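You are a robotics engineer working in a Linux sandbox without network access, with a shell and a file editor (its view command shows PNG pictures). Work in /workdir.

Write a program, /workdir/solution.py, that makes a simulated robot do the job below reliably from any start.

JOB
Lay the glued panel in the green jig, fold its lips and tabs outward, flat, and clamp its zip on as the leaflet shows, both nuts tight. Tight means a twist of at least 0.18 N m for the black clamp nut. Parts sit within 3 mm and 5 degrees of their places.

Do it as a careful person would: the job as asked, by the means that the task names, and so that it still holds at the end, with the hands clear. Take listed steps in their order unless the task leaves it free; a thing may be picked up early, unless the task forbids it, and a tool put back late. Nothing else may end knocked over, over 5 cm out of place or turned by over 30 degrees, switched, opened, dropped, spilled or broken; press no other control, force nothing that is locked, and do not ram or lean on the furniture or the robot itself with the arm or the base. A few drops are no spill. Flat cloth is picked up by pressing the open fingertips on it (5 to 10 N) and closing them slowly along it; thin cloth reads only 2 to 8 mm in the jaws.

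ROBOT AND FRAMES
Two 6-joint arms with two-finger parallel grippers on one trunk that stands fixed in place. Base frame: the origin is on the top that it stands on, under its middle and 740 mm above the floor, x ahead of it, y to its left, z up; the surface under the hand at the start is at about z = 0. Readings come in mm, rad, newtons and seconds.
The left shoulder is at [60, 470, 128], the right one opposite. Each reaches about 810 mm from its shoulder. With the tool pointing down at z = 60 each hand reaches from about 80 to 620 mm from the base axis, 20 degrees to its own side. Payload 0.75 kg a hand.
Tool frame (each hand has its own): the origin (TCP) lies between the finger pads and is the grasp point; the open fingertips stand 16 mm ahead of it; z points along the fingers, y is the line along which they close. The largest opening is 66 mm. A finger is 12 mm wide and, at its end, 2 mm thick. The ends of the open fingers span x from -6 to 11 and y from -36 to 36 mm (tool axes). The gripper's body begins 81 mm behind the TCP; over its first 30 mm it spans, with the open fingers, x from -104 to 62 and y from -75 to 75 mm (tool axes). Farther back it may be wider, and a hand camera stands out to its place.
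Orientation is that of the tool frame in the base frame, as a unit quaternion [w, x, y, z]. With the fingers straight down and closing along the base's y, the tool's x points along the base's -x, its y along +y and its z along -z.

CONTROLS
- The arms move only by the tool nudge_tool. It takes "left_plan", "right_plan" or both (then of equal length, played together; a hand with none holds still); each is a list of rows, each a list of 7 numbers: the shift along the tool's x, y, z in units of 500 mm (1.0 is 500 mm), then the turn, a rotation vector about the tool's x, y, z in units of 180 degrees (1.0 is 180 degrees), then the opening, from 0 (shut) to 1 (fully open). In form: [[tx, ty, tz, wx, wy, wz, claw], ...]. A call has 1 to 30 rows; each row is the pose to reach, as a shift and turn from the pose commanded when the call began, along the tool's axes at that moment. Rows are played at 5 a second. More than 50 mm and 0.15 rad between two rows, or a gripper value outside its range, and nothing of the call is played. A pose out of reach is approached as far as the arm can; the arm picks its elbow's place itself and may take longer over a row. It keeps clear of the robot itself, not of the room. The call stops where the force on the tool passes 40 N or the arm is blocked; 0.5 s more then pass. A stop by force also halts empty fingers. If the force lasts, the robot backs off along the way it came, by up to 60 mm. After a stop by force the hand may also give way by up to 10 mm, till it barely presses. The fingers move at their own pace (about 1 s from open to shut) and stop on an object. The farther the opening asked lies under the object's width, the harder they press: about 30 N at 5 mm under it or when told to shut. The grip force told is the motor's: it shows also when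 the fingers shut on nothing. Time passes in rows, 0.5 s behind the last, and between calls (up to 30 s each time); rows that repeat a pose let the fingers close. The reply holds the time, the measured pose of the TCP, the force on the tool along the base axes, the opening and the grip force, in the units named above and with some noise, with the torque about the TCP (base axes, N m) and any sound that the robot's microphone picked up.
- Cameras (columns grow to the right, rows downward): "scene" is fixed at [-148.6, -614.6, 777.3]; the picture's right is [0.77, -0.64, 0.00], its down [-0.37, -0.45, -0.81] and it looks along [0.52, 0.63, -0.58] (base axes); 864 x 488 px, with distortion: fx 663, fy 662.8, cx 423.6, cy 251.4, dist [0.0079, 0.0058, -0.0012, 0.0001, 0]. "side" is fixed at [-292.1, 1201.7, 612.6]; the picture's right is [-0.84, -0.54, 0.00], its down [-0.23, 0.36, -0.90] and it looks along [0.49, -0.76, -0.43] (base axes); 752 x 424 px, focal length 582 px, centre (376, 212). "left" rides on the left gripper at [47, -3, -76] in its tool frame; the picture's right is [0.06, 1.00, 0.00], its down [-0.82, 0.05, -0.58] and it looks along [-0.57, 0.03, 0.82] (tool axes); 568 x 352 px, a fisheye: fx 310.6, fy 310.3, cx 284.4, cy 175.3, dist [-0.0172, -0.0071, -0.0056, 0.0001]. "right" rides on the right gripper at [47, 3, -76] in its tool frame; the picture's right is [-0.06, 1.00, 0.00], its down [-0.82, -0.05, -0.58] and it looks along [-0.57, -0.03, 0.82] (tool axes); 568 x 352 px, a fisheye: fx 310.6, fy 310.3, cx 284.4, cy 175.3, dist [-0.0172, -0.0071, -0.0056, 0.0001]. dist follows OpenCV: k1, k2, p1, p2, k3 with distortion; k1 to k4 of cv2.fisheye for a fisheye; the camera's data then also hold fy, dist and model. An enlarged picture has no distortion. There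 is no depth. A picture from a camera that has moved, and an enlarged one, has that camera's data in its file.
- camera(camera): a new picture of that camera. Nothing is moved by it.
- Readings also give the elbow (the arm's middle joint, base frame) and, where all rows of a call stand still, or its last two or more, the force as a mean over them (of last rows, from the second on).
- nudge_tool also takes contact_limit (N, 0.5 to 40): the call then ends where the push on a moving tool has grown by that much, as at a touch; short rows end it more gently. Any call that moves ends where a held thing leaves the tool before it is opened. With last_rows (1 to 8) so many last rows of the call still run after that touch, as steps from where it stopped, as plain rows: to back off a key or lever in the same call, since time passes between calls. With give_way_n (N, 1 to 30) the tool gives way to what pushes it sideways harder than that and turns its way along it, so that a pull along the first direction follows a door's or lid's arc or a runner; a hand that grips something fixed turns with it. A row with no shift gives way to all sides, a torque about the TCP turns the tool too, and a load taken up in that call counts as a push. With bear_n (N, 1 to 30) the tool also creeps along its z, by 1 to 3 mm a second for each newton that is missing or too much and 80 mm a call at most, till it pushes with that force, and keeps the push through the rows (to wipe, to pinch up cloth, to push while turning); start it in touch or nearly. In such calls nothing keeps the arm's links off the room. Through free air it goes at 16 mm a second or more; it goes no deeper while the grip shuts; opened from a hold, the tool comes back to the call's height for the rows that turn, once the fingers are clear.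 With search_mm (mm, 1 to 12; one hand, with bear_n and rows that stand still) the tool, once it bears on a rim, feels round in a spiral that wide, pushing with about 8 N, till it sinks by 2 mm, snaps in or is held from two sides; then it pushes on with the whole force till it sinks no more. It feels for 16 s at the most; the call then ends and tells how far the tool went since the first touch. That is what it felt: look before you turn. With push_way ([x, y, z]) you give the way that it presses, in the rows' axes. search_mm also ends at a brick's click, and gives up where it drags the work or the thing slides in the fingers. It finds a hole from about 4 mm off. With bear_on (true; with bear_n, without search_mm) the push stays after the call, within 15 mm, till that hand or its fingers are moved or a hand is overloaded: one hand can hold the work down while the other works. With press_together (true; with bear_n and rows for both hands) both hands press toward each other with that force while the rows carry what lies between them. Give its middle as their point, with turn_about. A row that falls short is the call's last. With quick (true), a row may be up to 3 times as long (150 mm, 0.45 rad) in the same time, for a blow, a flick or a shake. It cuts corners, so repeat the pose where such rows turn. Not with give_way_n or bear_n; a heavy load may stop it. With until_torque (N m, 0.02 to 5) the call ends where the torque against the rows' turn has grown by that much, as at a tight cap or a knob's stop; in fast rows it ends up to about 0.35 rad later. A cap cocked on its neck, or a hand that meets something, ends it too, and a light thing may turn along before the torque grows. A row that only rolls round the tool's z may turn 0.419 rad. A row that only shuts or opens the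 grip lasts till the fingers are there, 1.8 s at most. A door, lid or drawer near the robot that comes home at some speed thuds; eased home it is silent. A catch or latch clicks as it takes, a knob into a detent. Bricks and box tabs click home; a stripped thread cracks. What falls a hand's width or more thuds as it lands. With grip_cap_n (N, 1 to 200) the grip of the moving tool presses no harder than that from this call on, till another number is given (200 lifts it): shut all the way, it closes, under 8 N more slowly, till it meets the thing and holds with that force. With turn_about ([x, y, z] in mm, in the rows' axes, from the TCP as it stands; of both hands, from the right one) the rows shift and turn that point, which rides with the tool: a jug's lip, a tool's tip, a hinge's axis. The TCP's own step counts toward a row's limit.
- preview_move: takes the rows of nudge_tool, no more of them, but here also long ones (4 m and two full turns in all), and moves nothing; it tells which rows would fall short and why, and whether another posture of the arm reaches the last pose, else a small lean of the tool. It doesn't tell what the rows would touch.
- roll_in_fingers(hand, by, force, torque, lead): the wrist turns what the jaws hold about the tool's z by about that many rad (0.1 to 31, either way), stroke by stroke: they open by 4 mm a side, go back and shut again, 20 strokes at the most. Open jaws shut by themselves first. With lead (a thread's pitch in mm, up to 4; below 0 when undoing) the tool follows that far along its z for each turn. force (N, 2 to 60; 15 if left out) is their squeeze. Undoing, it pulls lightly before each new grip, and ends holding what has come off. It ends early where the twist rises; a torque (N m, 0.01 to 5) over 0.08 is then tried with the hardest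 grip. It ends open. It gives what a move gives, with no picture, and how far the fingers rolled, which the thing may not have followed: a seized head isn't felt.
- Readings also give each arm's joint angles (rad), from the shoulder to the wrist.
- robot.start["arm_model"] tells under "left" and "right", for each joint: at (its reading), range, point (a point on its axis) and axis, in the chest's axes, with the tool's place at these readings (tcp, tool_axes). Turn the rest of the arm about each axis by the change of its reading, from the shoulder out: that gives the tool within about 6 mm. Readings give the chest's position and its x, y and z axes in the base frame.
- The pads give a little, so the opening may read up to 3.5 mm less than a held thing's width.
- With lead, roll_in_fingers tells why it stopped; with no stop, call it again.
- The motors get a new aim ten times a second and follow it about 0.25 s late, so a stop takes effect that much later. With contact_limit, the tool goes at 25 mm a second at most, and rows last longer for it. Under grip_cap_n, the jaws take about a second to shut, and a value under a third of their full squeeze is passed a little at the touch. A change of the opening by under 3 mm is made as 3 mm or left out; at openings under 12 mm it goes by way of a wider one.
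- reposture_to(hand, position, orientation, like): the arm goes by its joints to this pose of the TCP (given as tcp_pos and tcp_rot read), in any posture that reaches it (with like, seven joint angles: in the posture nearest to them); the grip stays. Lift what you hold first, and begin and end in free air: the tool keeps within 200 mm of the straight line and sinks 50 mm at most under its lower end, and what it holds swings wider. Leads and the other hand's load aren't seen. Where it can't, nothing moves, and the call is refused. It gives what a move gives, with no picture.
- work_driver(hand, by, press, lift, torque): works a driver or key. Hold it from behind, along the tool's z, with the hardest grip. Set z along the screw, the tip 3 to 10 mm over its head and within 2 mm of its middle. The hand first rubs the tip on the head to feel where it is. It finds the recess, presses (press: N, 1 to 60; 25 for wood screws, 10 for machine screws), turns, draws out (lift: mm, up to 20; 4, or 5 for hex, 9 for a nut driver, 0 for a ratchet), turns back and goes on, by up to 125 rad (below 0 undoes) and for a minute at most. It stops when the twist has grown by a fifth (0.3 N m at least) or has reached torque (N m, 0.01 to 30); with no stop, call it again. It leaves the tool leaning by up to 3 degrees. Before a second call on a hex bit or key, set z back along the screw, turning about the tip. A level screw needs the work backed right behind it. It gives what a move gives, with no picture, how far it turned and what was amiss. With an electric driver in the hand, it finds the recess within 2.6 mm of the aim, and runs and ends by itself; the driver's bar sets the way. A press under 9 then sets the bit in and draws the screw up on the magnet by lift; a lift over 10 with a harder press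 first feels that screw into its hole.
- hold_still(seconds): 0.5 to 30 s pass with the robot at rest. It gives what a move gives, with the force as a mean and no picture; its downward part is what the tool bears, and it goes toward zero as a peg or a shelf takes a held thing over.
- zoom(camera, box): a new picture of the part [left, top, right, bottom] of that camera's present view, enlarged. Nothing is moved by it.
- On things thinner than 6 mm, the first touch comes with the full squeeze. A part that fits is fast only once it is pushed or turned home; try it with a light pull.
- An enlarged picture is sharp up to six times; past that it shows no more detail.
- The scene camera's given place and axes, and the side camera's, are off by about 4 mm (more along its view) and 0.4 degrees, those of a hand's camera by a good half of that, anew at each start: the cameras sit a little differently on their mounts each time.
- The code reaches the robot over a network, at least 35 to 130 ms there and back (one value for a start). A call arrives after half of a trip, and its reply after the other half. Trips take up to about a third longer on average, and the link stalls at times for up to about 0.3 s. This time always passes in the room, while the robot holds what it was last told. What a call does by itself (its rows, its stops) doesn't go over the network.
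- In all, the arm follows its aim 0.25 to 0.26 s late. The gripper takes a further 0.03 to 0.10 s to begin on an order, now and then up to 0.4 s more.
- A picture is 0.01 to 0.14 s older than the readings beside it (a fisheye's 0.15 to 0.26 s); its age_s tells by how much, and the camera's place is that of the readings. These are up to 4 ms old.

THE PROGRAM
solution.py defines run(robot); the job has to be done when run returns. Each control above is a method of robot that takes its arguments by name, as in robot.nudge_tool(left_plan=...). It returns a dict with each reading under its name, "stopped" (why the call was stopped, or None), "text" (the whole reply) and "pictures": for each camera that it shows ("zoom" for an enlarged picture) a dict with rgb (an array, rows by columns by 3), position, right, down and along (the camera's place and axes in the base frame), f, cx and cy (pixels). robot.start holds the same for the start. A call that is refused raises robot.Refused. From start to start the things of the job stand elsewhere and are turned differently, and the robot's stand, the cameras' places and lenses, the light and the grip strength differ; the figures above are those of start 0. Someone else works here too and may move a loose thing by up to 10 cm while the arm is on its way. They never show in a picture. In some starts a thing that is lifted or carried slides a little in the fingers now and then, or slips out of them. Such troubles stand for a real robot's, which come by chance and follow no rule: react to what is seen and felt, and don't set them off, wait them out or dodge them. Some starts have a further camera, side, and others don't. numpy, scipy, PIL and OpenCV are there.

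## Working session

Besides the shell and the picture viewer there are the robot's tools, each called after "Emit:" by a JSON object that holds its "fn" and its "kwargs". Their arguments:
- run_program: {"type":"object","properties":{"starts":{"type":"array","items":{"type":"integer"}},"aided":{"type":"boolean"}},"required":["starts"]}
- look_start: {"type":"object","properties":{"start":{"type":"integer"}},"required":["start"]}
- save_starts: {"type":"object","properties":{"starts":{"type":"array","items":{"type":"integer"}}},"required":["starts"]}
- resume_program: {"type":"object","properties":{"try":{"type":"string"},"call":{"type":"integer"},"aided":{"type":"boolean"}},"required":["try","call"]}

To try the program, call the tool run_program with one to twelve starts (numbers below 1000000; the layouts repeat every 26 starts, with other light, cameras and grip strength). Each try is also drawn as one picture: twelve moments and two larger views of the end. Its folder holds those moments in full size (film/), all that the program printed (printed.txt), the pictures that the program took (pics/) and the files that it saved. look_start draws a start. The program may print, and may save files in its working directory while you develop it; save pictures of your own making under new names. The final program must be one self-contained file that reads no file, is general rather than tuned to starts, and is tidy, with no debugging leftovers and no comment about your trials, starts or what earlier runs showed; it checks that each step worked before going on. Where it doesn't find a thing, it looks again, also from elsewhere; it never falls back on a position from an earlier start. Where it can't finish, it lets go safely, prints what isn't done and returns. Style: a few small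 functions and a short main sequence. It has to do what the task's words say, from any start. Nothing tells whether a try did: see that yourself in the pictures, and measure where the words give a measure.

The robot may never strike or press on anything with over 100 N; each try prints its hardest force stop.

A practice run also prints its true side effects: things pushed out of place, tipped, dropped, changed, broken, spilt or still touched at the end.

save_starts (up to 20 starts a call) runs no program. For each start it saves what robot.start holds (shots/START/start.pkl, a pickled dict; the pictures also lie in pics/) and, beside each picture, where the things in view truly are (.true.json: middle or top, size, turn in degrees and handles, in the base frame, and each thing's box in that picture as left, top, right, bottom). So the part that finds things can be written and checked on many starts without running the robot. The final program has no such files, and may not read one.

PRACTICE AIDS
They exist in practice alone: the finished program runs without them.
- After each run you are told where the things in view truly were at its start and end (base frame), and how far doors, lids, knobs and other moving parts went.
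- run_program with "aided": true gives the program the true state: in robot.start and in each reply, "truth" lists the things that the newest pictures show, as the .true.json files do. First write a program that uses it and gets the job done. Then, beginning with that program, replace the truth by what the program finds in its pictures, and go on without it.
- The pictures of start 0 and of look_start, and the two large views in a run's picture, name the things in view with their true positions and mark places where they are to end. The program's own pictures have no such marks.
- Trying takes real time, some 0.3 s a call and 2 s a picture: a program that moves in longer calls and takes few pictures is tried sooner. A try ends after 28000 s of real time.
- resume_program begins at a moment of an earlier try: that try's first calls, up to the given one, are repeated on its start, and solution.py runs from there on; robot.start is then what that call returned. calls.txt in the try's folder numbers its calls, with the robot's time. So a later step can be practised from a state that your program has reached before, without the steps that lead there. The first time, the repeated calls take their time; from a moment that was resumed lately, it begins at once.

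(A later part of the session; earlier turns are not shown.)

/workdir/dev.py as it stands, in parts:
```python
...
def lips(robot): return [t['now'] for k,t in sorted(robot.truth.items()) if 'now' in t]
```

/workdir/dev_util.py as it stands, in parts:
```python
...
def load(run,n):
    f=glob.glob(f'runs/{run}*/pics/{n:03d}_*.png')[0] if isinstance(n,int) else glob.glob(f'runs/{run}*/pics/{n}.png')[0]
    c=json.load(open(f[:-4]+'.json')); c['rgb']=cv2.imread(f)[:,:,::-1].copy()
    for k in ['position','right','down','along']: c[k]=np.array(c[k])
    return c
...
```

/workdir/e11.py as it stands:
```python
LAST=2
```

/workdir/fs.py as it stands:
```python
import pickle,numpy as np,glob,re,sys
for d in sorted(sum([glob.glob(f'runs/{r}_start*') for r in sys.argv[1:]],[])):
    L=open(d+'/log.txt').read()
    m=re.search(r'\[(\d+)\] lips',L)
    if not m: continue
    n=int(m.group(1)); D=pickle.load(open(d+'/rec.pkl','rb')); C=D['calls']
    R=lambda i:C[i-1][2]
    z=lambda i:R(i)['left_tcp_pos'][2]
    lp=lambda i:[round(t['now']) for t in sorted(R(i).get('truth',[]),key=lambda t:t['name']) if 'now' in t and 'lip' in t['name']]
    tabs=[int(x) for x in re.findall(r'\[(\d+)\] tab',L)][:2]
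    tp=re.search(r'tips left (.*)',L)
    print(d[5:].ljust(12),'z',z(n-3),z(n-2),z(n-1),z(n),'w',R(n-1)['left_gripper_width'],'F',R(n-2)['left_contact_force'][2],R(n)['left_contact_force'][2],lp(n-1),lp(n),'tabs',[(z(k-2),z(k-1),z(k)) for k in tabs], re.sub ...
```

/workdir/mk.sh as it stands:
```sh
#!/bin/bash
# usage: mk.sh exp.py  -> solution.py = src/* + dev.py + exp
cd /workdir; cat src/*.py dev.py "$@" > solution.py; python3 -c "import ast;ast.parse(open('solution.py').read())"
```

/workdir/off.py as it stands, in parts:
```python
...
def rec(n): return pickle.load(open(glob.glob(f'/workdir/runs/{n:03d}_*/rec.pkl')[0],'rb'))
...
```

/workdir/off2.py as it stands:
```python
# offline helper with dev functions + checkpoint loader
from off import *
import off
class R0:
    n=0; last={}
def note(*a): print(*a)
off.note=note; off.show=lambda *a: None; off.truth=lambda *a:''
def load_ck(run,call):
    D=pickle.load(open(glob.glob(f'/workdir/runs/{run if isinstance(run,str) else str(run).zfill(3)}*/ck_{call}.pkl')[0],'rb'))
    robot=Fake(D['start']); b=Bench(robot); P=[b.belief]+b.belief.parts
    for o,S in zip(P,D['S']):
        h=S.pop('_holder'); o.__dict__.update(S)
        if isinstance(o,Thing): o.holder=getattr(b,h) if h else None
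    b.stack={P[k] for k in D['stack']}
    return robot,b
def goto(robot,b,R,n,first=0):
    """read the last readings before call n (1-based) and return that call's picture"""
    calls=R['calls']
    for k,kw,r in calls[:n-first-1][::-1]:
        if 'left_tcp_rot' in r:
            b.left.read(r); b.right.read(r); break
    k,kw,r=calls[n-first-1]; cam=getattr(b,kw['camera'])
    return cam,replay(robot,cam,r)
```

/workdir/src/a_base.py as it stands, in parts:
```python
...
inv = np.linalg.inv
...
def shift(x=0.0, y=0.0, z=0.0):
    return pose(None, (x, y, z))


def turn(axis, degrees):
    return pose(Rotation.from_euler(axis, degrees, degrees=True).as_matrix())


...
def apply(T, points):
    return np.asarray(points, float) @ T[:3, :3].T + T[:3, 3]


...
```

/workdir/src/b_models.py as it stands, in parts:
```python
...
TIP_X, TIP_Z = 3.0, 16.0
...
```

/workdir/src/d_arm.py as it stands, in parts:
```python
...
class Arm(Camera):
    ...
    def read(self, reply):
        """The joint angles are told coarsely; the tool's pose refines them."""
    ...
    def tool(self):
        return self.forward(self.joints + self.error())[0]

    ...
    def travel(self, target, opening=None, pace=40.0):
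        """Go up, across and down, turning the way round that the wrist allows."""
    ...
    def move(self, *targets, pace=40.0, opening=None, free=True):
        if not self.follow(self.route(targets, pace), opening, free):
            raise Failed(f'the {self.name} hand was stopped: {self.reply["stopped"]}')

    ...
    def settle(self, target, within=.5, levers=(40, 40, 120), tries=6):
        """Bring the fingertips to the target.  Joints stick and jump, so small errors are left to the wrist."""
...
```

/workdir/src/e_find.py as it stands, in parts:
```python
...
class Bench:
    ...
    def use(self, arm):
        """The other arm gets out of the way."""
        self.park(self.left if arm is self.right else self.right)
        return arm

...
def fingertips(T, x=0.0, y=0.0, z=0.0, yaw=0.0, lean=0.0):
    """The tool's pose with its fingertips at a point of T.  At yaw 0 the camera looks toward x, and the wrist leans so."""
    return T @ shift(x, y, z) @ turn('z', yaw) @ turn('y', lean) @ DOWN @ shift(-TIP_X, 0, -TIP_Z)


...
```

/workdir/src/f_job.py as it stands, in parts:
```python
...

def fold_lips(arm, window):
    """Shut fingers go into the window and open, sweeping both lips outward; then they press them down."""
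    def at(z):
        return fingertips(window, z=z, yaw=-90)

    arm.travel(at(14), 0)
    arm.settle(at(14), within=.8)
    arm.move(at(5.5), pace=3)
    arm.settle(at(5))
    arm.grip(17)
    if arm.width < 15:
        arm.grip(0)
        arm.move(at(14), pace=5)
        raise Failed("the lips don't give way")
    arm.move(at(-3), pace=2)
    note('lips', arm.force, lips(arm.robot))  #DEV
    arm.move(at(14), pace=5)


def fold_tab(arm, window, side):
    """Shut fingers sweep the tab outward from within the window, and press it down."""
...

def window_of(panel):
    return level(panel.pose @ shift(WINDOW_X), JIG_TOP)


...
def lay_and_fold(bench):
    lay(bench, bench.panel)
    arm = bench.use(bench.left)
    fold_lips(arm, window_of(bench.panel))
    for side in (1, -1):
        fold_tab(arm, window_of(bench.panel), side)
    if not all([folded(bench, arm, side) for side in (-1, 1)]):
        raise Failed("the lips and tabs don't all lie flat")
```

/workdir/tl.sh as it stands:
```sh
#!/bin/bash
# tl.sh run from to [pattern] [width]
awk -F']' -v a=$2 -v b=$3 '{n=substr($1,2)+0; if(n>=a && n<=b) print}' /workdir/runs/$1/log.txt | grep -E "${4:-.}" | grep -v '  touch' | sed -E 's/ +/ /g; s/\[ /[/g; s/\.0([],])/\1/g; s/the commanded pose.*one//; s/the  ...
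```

```bash
cd /workdir; cat > t7.py <<'EOF'
from off2 import *
import sys
run,ck,a,z=sys.argv[1],int(sys.argv[2]),int(sys.argv[3]),int(sys.argv[4])
R=pickle.load(open(f'/workdir/runs/{run}/rec.pkl','rb'))
robot,b=load_ck(run,ck)
W=window_of(b.panel)
for n in range(a,z+1):
    k,kw,r=R['calls'][n-1]
    if 'left_tcp_rot' in r:
        b.left.read(r); T=inv(W)@b.left.tool()
        print(n,k,len(kw.get('left_plan',[])),'tip',apply(T,(TIP_X,0,TIP_Z)),'w',b.left.width,'F',b.left.force,r['stopped'] or '',[t['now'] for t in r.get('truth',[]) if 'now' in t])
EOF
ls runs/065_start18/ck* runs/063_start116/ck* | tr '\n' ' '; python3 t7.py 065_start18 135 67 78;  python3 t7.py 065_start18 135 106 118
```

```text
runs/063_start116/ck_137.pkl runs/063_start116/ck_171.pkl runs/063_start116/ck_212.pkl runs/063_start116/ck_22.pkl runs/063_start116/ck_25.pkl runs/063_start116/ck_254.pkl runs/063_start116/ck_303.pkl runs/063_start116/ck_343.pkl runs/063_start116/ck_383.pkl runs/063_start116/ck_420.pkl runs/063_start116/ck_473.pkl runs/065_start18/ck_137.pkl runs/065_start18/ck_179.pkl runs/065_start18/ck_214.pkl runs/065_start18/ck_22.pkl runs/065_start18/ck_25.pkl runs/065_start18/ck_253.pkl runs/065_start18/ck_302.pkl runs/065_start18/ck_340.pkl runs/065_start18/ck_384.pkl runs/065_start18/ck_416.pkl runs/065_start18/ck_458.pkl Traceback (most recent call last):
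  File "/workdir/t7.py", line 5, in <module>
    robot,b=load_ck(run,ck)
            ~~~~~~~^^^^^^^^
  File "/workdir/off2.py", line 9, in load_ck
    D=pickle.load(open(glob.glob(f'/workdir/runs/{run if isinstance(run,str) else str(run).zfill(3)}*/ck_{call}.pkl')[0],'rb'))
                       ~~~~~~~~~~~~~~~~~~~~~~~~~~~~~~~~~~~~~~~~~~~~~~~~~~~~~~~~~~~~~~~~~~~~~~~~~~~~~~~~~~~~~~~~~~~~~~^^^
IndexError: list index out of range
Traceback (most recent call last):
  File "/workdir/t7.py", line 5, in <module>
    robot,b=load_ck(run,ck)
            ~~~~~~~^^^^^^^^
  File "/workdir/off2.py", line 9, in load_ck
    D=pickle.load(open(glob.glob(f'/workdir/runs/{run if isinstance(run,str) else str(run).zfill(3)}*/ck_{call}.pkl')[0],'rb'))
                       ~~~~~~~~~~~~~~~~~~~~~~~~~~~~~~~~~~~~~~~~~~~~~~~~~~~~~~~~~~~~~~~~~~~~~~~~~~~~~~~~~~~~~~~~~~~~~~^^^
IndexError: list index out of range
```

```bash
cd /workdir; python3 t7.py 065_start18 137 67 77; echo; python3 t7.py 065_start18 137 106 117; echo;  python3 t7.py 063_start116 137 58 70; echo; python3 t7.py 063_start116 137 101 111; python3 fs.py 063 065 2>&1 | tail -25
```

```text
67 nudge_tool 24 tip [ 1.42 -0.76 14.54] w 0.4 F [ 1.1 -1.6 -0.8]  [67.1, 68.0, 68.0, 68.0]
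68 nudge_tool 4 tip [-0.7  -0.92 14.36] w 0.4 F [ 2.1 -3.  -1.1]  [68.0, 67.1, 68.0, 68.0]
69 nudge_tool 4 tip [ 1.63  1.03 13.51] w 0.4 F [-0.4 -1.1 -2. ]  [67.1, 68.0, 68.0, 68.0]
70 nudge_tool 4 tip [ 0.05  0.96 12.91] w 0.4 F [ 6.  -7.9  0.8]  [67.1, 68.0, 68.0, 68.0]
71 nudge_tool 4 tip [-0.11  1.57 12.68] w 0.4 F [ 0.2  0.9 -3. ]  [68.0, 67.1, 68.0, 68.0]
72 nudge_tool 4 tip [-0.86  0.8  14.39] w 0.4 F [ 1.9 -2.3 -2.5]  [68.0, 67.1, 68.0, 68.0]
73 nudge_tool 4 tip [ 1.03 -1.71 14.65] w 0.4 F [ 3.4 -4.9 -1.1]  [67.1, 68.0, 68.0, 68.0]
74 nudge_tool 6 tip [ 0.12 -0.4   7.23] w 0.4 F [ 0.7  0.2 -2.8]  [67.1, 68.0, 68.0, 68.0]
75 nudge_tool 4 tip [ 0.03 -0.5   7.41] w 17.4 F [ 0.4 -0.8 -2.8]  [67.1, 68.0, 68.0, 68.0]
76 nudge_tool 9 tip [ 0.13 -0.47  0.93] w 17.6 F [-0.2 -1.7  0.8]  [68.0, 67.1, 68.0, 68.0]
77 nudge_tool 6 tip [ 0.21  0.49 14.7 ] w 17.4 F [-1.2  2.8 -2.2]  [68.0, 67.1, 68.0, 68.0]

106 nudge_tool 24 tip [ 2.39 -1.78 15.45] w 0.2 F [-0.2 -0.9 -1.5]  [67.1, 68.0, 0.0, -0.0]
107 nudge_tool 4 tip [ 0.86 -0.34 14.18] w 0.2 F [-2.4  1.9 -1.6]  [67.1, 68.0, 0.0, -0.0]
108 nudge_tool 6 tip [ 1.42 -0.3   6.64] w 0.2 F [-4.1  4.1 -1.6]  [67.1, 68.0, 0.0, -0.0]
109 nudge_tool 4 tip [0.69 0.86 7.05] w 0.2 F [-4.9  4.7 -2.2]  [67.1, 68.0, 0.0, -0.0]
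110 nudge_tool 4 tip [ 1.53 -0.32  5.31] w 0.2 F [-1.4  0.  -2.1]  [67.1, 68.0, 0.0, -0.0]
111 nudge_tool 4 tip [2.27 0.68 5.64] w 0.2 F [-1.8  0.8 -2.4]  [67.1, 68.0, 0.0, -0.0]
112 nudge_tool 4 tip [0.14 0.97 5.71] w 0.2 F [-5.7  4.5 -2. ]  [68.0, 67.1, 0.0, -0.0]
113 nudge_tool 4 tip [ 1.58 -0.24  5.94] w 0.2 F [ 0.6 -1.2  0.3]  [67.1, 68.0, 0.0, -0.0]
114 nudge_tool 4 tip [ 1.19 -0.97  5.86] w 0.2 F [ 4.7 -6.9  0.6]  [67.1, 68.0, 0.0, -0.0]
115 nudge_tool 4 tip [ 1.02 -0.89  5.82] w 17.2 F [ 3.4 -5.5 -0.1]  [2.6, 16.8, 0.0, -0.0]
116 nudge_tool 8 tip [1.68 0.37 1.96] w 17.2 F [-2.6  5.5  0.7]  [0.2, -0.0, 0.0, -0.0]
117 nudge_tool 6 tip [ 0.82 -0.61 13.4 ] w 17.2 F [ 2.5 -1.8 -0.2]  [0.2, -0.0, -0.0, -0.0]

58 nudge_tool 24 tip [-2.88  1.67 15.17] w 0.0 F [-5.4  5.6 -2. ]  [68.0, 67.4, 68.0, 68.0]
59 nudge_tool 4 tip [ 0.09 -0.   14.52] w 0.0 F [ 3.3 -5.3  0.4]  [67.4, 68.0, 68.0, 68.0]
60 nudge_tool 4 tip [-0.42  0.58 14.88] w 0.0 F [-5.5  6.3 -2.7]  [67.4, 68.0, 68.0, 68.0]
61 nudge_tool 6 tip [-1.2   2.01  5.67] w 0.0 F [-5.6  5.6 -2.5]  [68.0, 67.4, 68.0, 68.0]
62 nudge_tool 4 tip [-0.4  0.7  6.1] w 0.0 F [-4.   5.1 -3. ]  [67.4, 68.0, 68.0, 68.0]
63 nudge_tool 4 tip [-1.08  1.1   6.67] w 0.0 F [-3.8  4.4 -0.4]  [68.0, 67.4, 68.0, 68.0]
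64 nudge_tool 4 tip [0.03 1.07 7.27] w 0.0 F [-4.7  6.2 -2.2]  [67.4, 68.0, 68.0, 68.0]
65 nudge_tool 4 tip [ 0.67 -0.31  7.09] w 0.0 F [-3.5  3.1 -2.3]  [67.4, 68.0, 68.0, 68.0]
66 nudge_tool 4 tip [-0.58  1.94  4.3 ] w 0.0 F [-5.6  5.9 -2.5]  [68.0, 67.4, 68.0, 68.0]
67 nudge_tool 4 tip [ 1.09 -1.27  8.57] w 0.0 F [ 1.9 -3.4  1.1]  [67.4, 68.0, 68.0, 68.0]
68 nudge_tool 4 tip [ 1.17 -1.17  8.57] w 16.9 F [-1.5  2.2 -0.3]  [67.4, 68.0, 68.0, 68.0]
69 nudge_tool 9 tip [-0.6  -1.19  2.2 ] w 17.2 F [ 2.2 -4.4  7.8]  [76.6, -0.0, 68.0, 68.0]
70 nudge_tool 6 tip [ 0.63  1.79 11.41] w 16.9 F [ 0.6 -0.7 -1.8]  [76.6, -0.0, 68.0, 68.0]

101 nudge_tool 24 tip [ 0.09 -0.4  15.02] w 0.0 F [-5.6  7.  -2.2]  [76.2, -0.0, -0.0, -0.0]
102 nudge_tool 6 tip [-0.55 -0.25  4.81] w 0.0 F [-4.5  3.8 -2.6]  [76.2, -0.0, -0.0, -0.0]
103 nudge_tool 4 tip [ 0.77 -1.04  4.91] w 0.0 F [ 4.1 -4.2  0.2]  [76.2, -0.0, -0.0, -0.0]
104 nudge_tool 4 tip [ 0.22 -0.74  4.91] w 0.0 F [ 0.6 -1.4 -0.4]  [76.2, -0.0, -0.0, -0.0]
105 nudge_tool 4 tip [-0.53  0.23  5.25] w 0.0 F [-3.   3.  -2.3]  [76.2, -0.0, -0.0, -0.0]
106 nudge_tool 4 tip [-0.52 -0.03  5.56] w 0.0 F [-0.7 -0.7  0.2]  [76.2, -0.0, -0.0, -0.0]
107 nudge_tool 4 tip [ 0.91 -0.89  5.39] w 0.0 F [ 1.8 -3.   0.8]  [76.2, -0.0, -0.0, -0.0]
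108 nudge_tool 4 tip [ 0.02 -0.21  5.54] w 0.0 F [-0.2 -0.1  0.1]  [76.2, -0.0, -0.0, -0.0]
109 nudge_tool 4 tip [-0.57 -0.87  5.97] w 16.9 F [-1.2 -0.5 -1.6]  [-0.0, 1.1, -0.0, -0.0]
110 nudge_tool 8 tip [ 0.11 -0.68  2.09] w 16.9 F [ 1.5 -2.5  8.7]  [-0.0, -0.0, -0.0, -0.0]
111 nudge_tool 6 tip [ 0.02  0.16 11.77] w 16.9 F [-0.2  0.1 -1. ]  [-0.0, -0.0, -0.0, -0.0]
063_start104 z 43.8 44.3 44.6 39.6 w 17.2 F -1.9 4.8 [23, 36] [0, 36] tabs [(42.3, 41.8, 39.1), (42.2, 41.9, 40.3)]  True [ 2.42 -0.91 -5.26 0.03 0.08 0.02] [-0.09 -0.01 0.01 0.02 -0.02 -0. ]
063_start105 z 42.2 42.2 42.6 39.2 w 17.1 F -1.4 2.6 [4, 4] [0, 0] tabs [(41.2, 40.8, 38.5), (41.4, 42.6, 39.6)] 3.2 9/22 e3/6 s-0.01 False [-0. 0. 0. -0. -0. -0.] [-0. -0. 0. 0. -0. -0.]
063_start106 z 44.6 44.8 44.9 40.3 w 17.3 F -0.6 6.1 [0, 21] [0, 0] tabs [(43.3, 42.9, 40.0), (43.6, 42.1, 40.9)] True [-3.34 1.63 -0.49 -0.04 -0.09 0.06] [ 0.06 0.02 0.01 0.02 -0.01 -0.04]
063_start107 z 43.4 43.8 44.2 39.9 w 17.1 F -0.5 4.5 [3, 3] [0, 0] tabs [(43.6, 40.5, 39.6), (42.3, 42.1, 40.5)] -0.04 True [ 0.27 -0.87 3.08 0.02 0.01 0.05] [ 0. -0. -0.02 0.02 -0. -0.02]
063_start108 z 41.5 41.6 41.6 37.9 w 17.0 F 0.8 6.8 [8, 8] [0, 8] tabs [(40.8, 39.4, 37.9), (39.9, 41.0, 37.5)] 0.03 True [ 0.44 -3.86 2.12 0.09 0.02 0.02] [-0.11 -0. -0.03 0.01 0. -0.01]
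063_start109 z 39.4 39.4 39.4 36.7 w 17.0 F -0.6 6.8 [6, 5] [0, 0] tabs [(38.0, 37.8, 37.2), (37.9, 37.7, 36.9)] -0.03 True [ 1.94 0.8 2.6 -0.02 0.06 0.03] [ 0.05 -0.01 -0. 0.02 -0. -0.01]
063_start110 z 42.3 42.5 42.7 38.4 w 16.6 F -1.5 7.0 [1, 2] [0, 0] tabs [(39.8, 40.2, 38.3), (39.7, 39.4, 38.2)] 4 True [ 0.49 -0.25 -3.64 0.01 0.02 0.05] [-0.05 -0. 0.01 0.02 -0.01 -0.02]
063_start111 z 48.3 39.7 40.0 37.1 w 17.3 F -1.2 6.4 [6, 7] [0, 0] tabs [(38.4, 38.8, 37.5), (37.5, 38.3, 36.3)] s0.01 True [ 0.04 -1.62 -1.56 0.04 0. -0.03] [-0.07 0. -0. -0.01 0.01 0.01]
063_start113 z 41.3 41.2 41.3 39.1 w 16.9 F -0.8 9.2 [8, 6] [0, 0] tabs [(40.4, 38.8, 38.7), (39.8, 40.7, 39.2)] True [ 1.95 1.95 -0.49 -0.05 0.07 0.09] [ 0.05 -0.01 0.01 0.04 -0.01 -0.04]
063_start114 z 38.6 38.6 38.9 37.1 w 16.9 F -0.1 8.8 [10, 11] [0, 0] tabs [(39.7, 38.8, 37.8), (39.9, 38.3, 36.7)]  s0.04 True [-1.87 -1.9 -3.88 0.06 -0.05 0. ] [-0.1 0.01 0. -0. -0.01 -0. ]
063_start115 z 40.8 41.0 41.1 37.8 w 16.9 F 0.1 7.3 [4, 5] [0, 0] tabs [(39.6, 38.2, 38.0), (40.5, 41.8, 38.5)] 0.02 True [ 1.73 -1.17 -2. 0.03 0.05 0.05] [-0.06 -0.01 0. 0.02 0.01 -0.02]
063_start116 z 42.3 46.6 46.6 40.2 w 16.9 F 1.1 7.8 [68, 67] [0, 77] tabs [(42.5, 40.2, 39.5), (43.8, 42.8, 41.7)] .05 True [-0.51 0.7 4.72 -0.02 -0.01 -0.07] [ 0.07 0. -0.01 -0.03 -0. 0.04]
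065_start13  z 45.8 45.7 46.2 41.4 w 16.9 F 0.7 8.1 [0, 1] [0, 0] tabs [(44.8, 43.3, 40.3), (44.2, 45.4, 42.4)] 0.03 True [-0.09 -0.83 -2.62 0.03 0.01 0.08] [-0.05 0. 0. 0.04 -0.03 -0.04]
065_start14  z 43.6 43.7 43.9 39.1 w 16.8 F -1.5 4.6 [1, 1] [0, 0] tabs [(41.0, 40.0, 39.0), (41.7, 41.2, 40.4)] 04 True [-0.86 -1.02 -3.11 0.04 -0.02 0.01] [-0.06 0.01 0.01 0. -0.04 -0. ]
065_start15  z 48.1 38.8 39.7 36.7 w 16.9 F -1.3 5.1 [6, 6] [0, 0] tabs [(38.1, 37.7, 37.4), (36.9, 38.5, 35.6)] 1.5 14/22 e4/6 s0.00 False [ 0. -0. 0. 0. -0. -0.] [ 0. -0. -0. -0. 0. 0.]
065_start16  z 39.9 39.8 40.1 37.0 w 17.0 F -0.6 5.0 [6, 5] [0, 0] tabs [(38.3, 38.2, 37.3), (37.1, 39.4, 36.3)] 02 True [ 2.64 0.28 1.9 -0.01 0.08 0.03] [ 0.02 -0.02 -0.01 0.02 -0. -0.01]
065_start17  z 44.3 44.3 44.7 39.8 w 17.3 F -3.0 7.1 [18, 9] [0, 0] tabs [(42.1, 43.2, 39.5), (42.0, 41.9, 39.8)]  s-0.00 True [ 2.47 -0.4 0.36 0.01 0.07 0.01] [-0.02 -0.01 -0. 0.01 0. 0. ]
065_start18  z 54.0 46.5 46.7 40.2 w 17.4 F -2.8 0.8 [68, 67] [68, 67] tabs [(43.8, 43.1, 40.5), (45.0, 42.6, 42.1)] True [-1.01 -0.44 -6.03 0.02 -0.02 0.02] [-0.07 0.01 0.02 0.01 -0.02 -0.01]
```

```bash
cd /workdir; ./tl.sh 063_start104 50 110 'lips|tab|folded|setback' 200; ./tl.sh 063_start108 100 160 'lips|tab|folded|setback' 200;  for d in runs/05[78]_* runs/06[35]_*; do grep -h " folded 1" $d/log.txt | tail -1 | sed -E 's/.*\]\] //' | tr '\n' ' '; done
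```

```text
[69] lips [-1.4 0.1 4.8] [68, -0, 68, 36.3]
[77] tab [0.9 -0.6 3.8] [-0, -0, 68, 36.3]
[88] tab [-3.8 5.3 1.1] [-0, -0, -0, 36.3]
[91] folded -1 4.9 74/82 e45/50 s0.13 [[-1.21 -1.38 -1.47]] [-0, -0, -0, 36.3]
[93] folded 1 3.6 69/71 e43/45 s-0.00 [[-1.26 -1.09 -1.36]] [-0, -0, -0, 36.3]
[138] lips [1.5 -0.1 6.8] [68, -0, 68, 7.9]
[144] tab [-4.5 4.2 4.9] [-0, -0, 68, 7.9]
[150] tab [0.7 -3. 7.2] [-0, -0, -0, 7.9]
[153] folded -1 1.1 77/85 e46/50 s0.12 [[-1.25 -1.26 -1.31]] [-0, -0, 0, 7.9]
[155] folded 1 0.7 68/70 e44/45 s0.07 [[-1.17 -0.96 -1.28]] [-0, -0, 0, 7.9]
[-0.0, -0.0, 0.0, -0.0] [-0.0, -0.0, 0.0, -0.0] [-0.0, -0.0, 0.0, 0.2] [-0.0, -0.0, 0.0, -0.0] [-0.0, -0.0, -0.0, -0.0] [-0.0, -0.0, -0.0, -0.0] [-0.0, -0.0, -0.0, -0.0] [-0.0, -0.0, 0.0, -0.0] [-0.0, -0.0, -0.0, -0.0] [-0.0, -0.0, 0.0, -0.0] [-0.0, -0.0, -0.0, -0.0] [-0.0, -0.0, 0.0, 0.1] [-0.0, -0.0, -0.0, 36.3] [-0.0, -0.0, 0.0, -0.0] [-0.0, -0.0, -0.0, -0.0] [-0.0, -0.0, 0.0, 0.0] [-0.0, -0.0, 0.0, 7.9] [-0.0, -0.0, -0.0, -0.0] [-0.0, -0.0, 0.0, -0.0] [-0.0, -0.0, 0.0, -0.0] [-0.0, -0.0, 0.0, -0.0] [-0.0, -0.0, -0.0, -0.0] [-0.0, -0.0, -0.0, -0.0] [-0.0, -0.0, -0.0, -0.0] [-0.0, -0.0, 0.0, 0.4] [-0.0, -0.0, -0.0, -0.0] [-0.0, -0.0, -0.0, -0.0] [-0.0, -0.0, -0.0, -0.0] [-0.0, -0.0, 0.0, -0.0] [-0.0, -0.0, 0.0, 0.2] 
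```

```bash
cd /workdir; python3 - <<'EOF'
p='src/f_job.py'; s=open(p).read()
a=s.index('def fold_lips'); b=s.index('def window_of')
s=s[:a]+'''LIP_HINGE, TAB_HINGE = 5.6, 85.0                      # from the middle of the window


def fold(arm, hinge, yaw):
    """Shut fingertips go down inside a flap, sweep it outward (along x) and press it flat with their whole width."""
    def at(x, z):
        return fingertips(hinge, x, 0, z, yaw)

    arm.move(at(-LIP_HINGE, 14), pace=25)
    arm.settle(at(-LIP_HINGE, 14), within=1.2)
    arm.move(at(-LIP_HINGE, 5.5), at(-2, 3.5), at(2, -2), pace=2, free=False)
    note('fold', apply(inv(hinge) @ arm.tool(), (TIP_X, 0, TIP_Z)), arm.force, lips(arm.robot))  #DEV
    arm.move(at(2, 14), pace=5)


'''+s[b:]
s=s.replace("""    arm = bench.use(bench.left)
    fold_lips(arm, window_of(bench.panel))
    for side in (1, -1):
        fold_tab(arm, window_of(bench.panel), side)
""","""    arm, window = bench.use(bench.left), window_of(bench.panel)
    arm.travel(fingertips(window, z=14), 0)
    for way, distance, yaw in [(0, LIP_HINGE, 0), (180, LIP_HINGE, 180), (90, TAB_HINGE, 180), (-90, TAB_HINGE, 0)]:
        fold(arm, window @ turn('z', way) @ shift(distance), yaw)
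""")
open(p,'w').write(s)
EOF
echo "LAST=3" > e11.py; ./mk.sh e11.py
```

```text
(no output)
```

```bash
cd /workdir && ls && wc -l src/*.py && mkdir -p bak && cp -r src bak/src_065
```

```text
bak
bias.py
cal0.pkl
cal3.pkl
cal4.pkl
cams006.pkl
dev.py
dev_util.py
e1.py
e10.py
e11.py
e12.py
e13.py
e14.py
e2.py
e3.py
e4.py
e5.py
e6.py
e7.py
e8.py
e9.py
final.sh
fs.py
geo.py
lg.sh
lib0.py
m1.py
m2.py
m3.py
m4.py
m5.py
m6.py
m7.py
m8.py
m_cal.py
m_col.py
m_fing.py
m_fr.py
m_fr2.py
m_fr3.py
m_jig.py
m_kin.py
m_kin2.py
m_moved.py
m_parts.py
m_parts2.py
m_parts3.py
m_reach.py
m_scene.py
m_set.py
m_shape.py
m_sl.py
m_tip.py
m_tip2.py
m_tip3.py
m_zip.py
mk.sh
mv.py
ns.py
nutset.py
off.py
off2.py
pics
replay28.py
rs.py
runs
shots
solution.py
src
start0
t1.py
t2.py
t3.py
t3b.py
t4.py
t5.py
t6.py
t7.py
tb.sh
tipcal.pkl
tl.sh
tr.py
v
x_common.py
  105 src/a_base.py
  104 src/b_models.py
  316 src/c_vision.py
  236 src/d_arm.py
  209 src/e_find.py
  281 src/f_job.py
  152 src/g_nuts.py
   32 src/h_main.py
 1435 total
```

```bash
cd /workdir && cat mk.sh final.sh tb.sh tl.sh lg.sh && cat e11.py e3.py && cat src/h_main.py
```

```text
#!/bin/bash
# usage: mk.sh exp.py  -> solution.py = src/* + dev.py + exp
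cd /workdir; cat src/*.py dev.py "$@" > solution.py; python3 -c "import ast;ast.parse(open('solution.py').read())"
#!/bin/bash
cd /workdir; cat src/*.py | grep -v '#DEV$' > solution.py; python3 -c "import ast;ast.parse(open('solution.py').read())"; wc solution.py
#!/bin/bash
# troubles of a run
for d in /workdir/runs/$1_*; do grep -H -E "trouble|setback|Traceback|Error" $d/log.txt | sed -E 's/.*runs\///; s/\/log.txt//; s/the commanded pose.*one//; s/ +/ /g; s/the (left|right) hand was stopped: stopped in//' | cut -c1-${2:-170}; done
#!/bin/bash
# tl.sh run from to [pattern] [width]
awk -F']' -v a=$2 -v b=$3 '{n=substr($1,2)+0; if(n>=a && n<=b) print}' /workdir/runs/$1/log.txt | grep -E "${4:-.}" | grep -v '  touch' | sed -E 's/ +/ /g; s/\[ /[/g; s/\.0([],])/\1/g; s/the commanded pose.*one//; s/the (left|right) hand was stopped: (stopped in)?//' | cut -c1-${5:-170}
#!/bin/bash
# lg.sh run_start [pattern]
grep -hE "${2:-grasp |down|grip|lifted|in hand|trouble|lowered|released|seated|dipped|pushed|checkpoint|aslant}" /workdir/runs/$1*/log.txt | sed -E 's/ +/ /g; s/\[ /[/g; s/\.0([],])/\1/g' | cut -c1-${3:-200}
LAST=3
# ---------------------------------------------------------------- the job

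def succeeds(bench, step, *arguments):
    """Give a step three tries; after a failed one the hands let go and rise."""
    for _ in range(3):
        try:
            step(bench, *arguments)
            return True
        except (Failed, bench.robot.Refused, np.linalg.LinAlgError) as trouble:
            print('Trouble:', trouble)
            note('setback', trouble)  #DEV
            for arm in (bench.left, bench.right):
                with suppress(Failed, bench.robot.Refused):
                    let_go(arm)
    return False


def run(robot):
    bench = Bench(robot)
    bench = prepare(bench)  #DEV
    steps = [('find the jig', survey), ('clear its notch', clear_notch), ('lay the panel and fold its flaps', lay_and_fold)]
    steps += [(f'lay the {part.name}', lay, part) for part in (bench.zip, bench.frame, bench.pad, bench.bar)]
    steps += [('put on and tighten the left nut', fasten, bench.nuts[0], shift(y=STUD_Y)),
              ('put on and tighten the right nut', fasten, bench.nuts[1], shift(y=-STUD_Y))]
    steps = steps[FIRST:LAST]  #DEV
    while steps and succeeds(bench, *steps[0][1:]):
        save(bench, steps[0][0])  #DEV
        steps.pop(0)
    for arm in (bench.left, bench.right):
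        succeeds(bench, Bench.park, arm)
    print('Not done: ' + '; '.join(step[0] for step in steps) if steps else 'The zip is clamped and both nuts are tight.')
    finish(bench, steps)  #DEV
```

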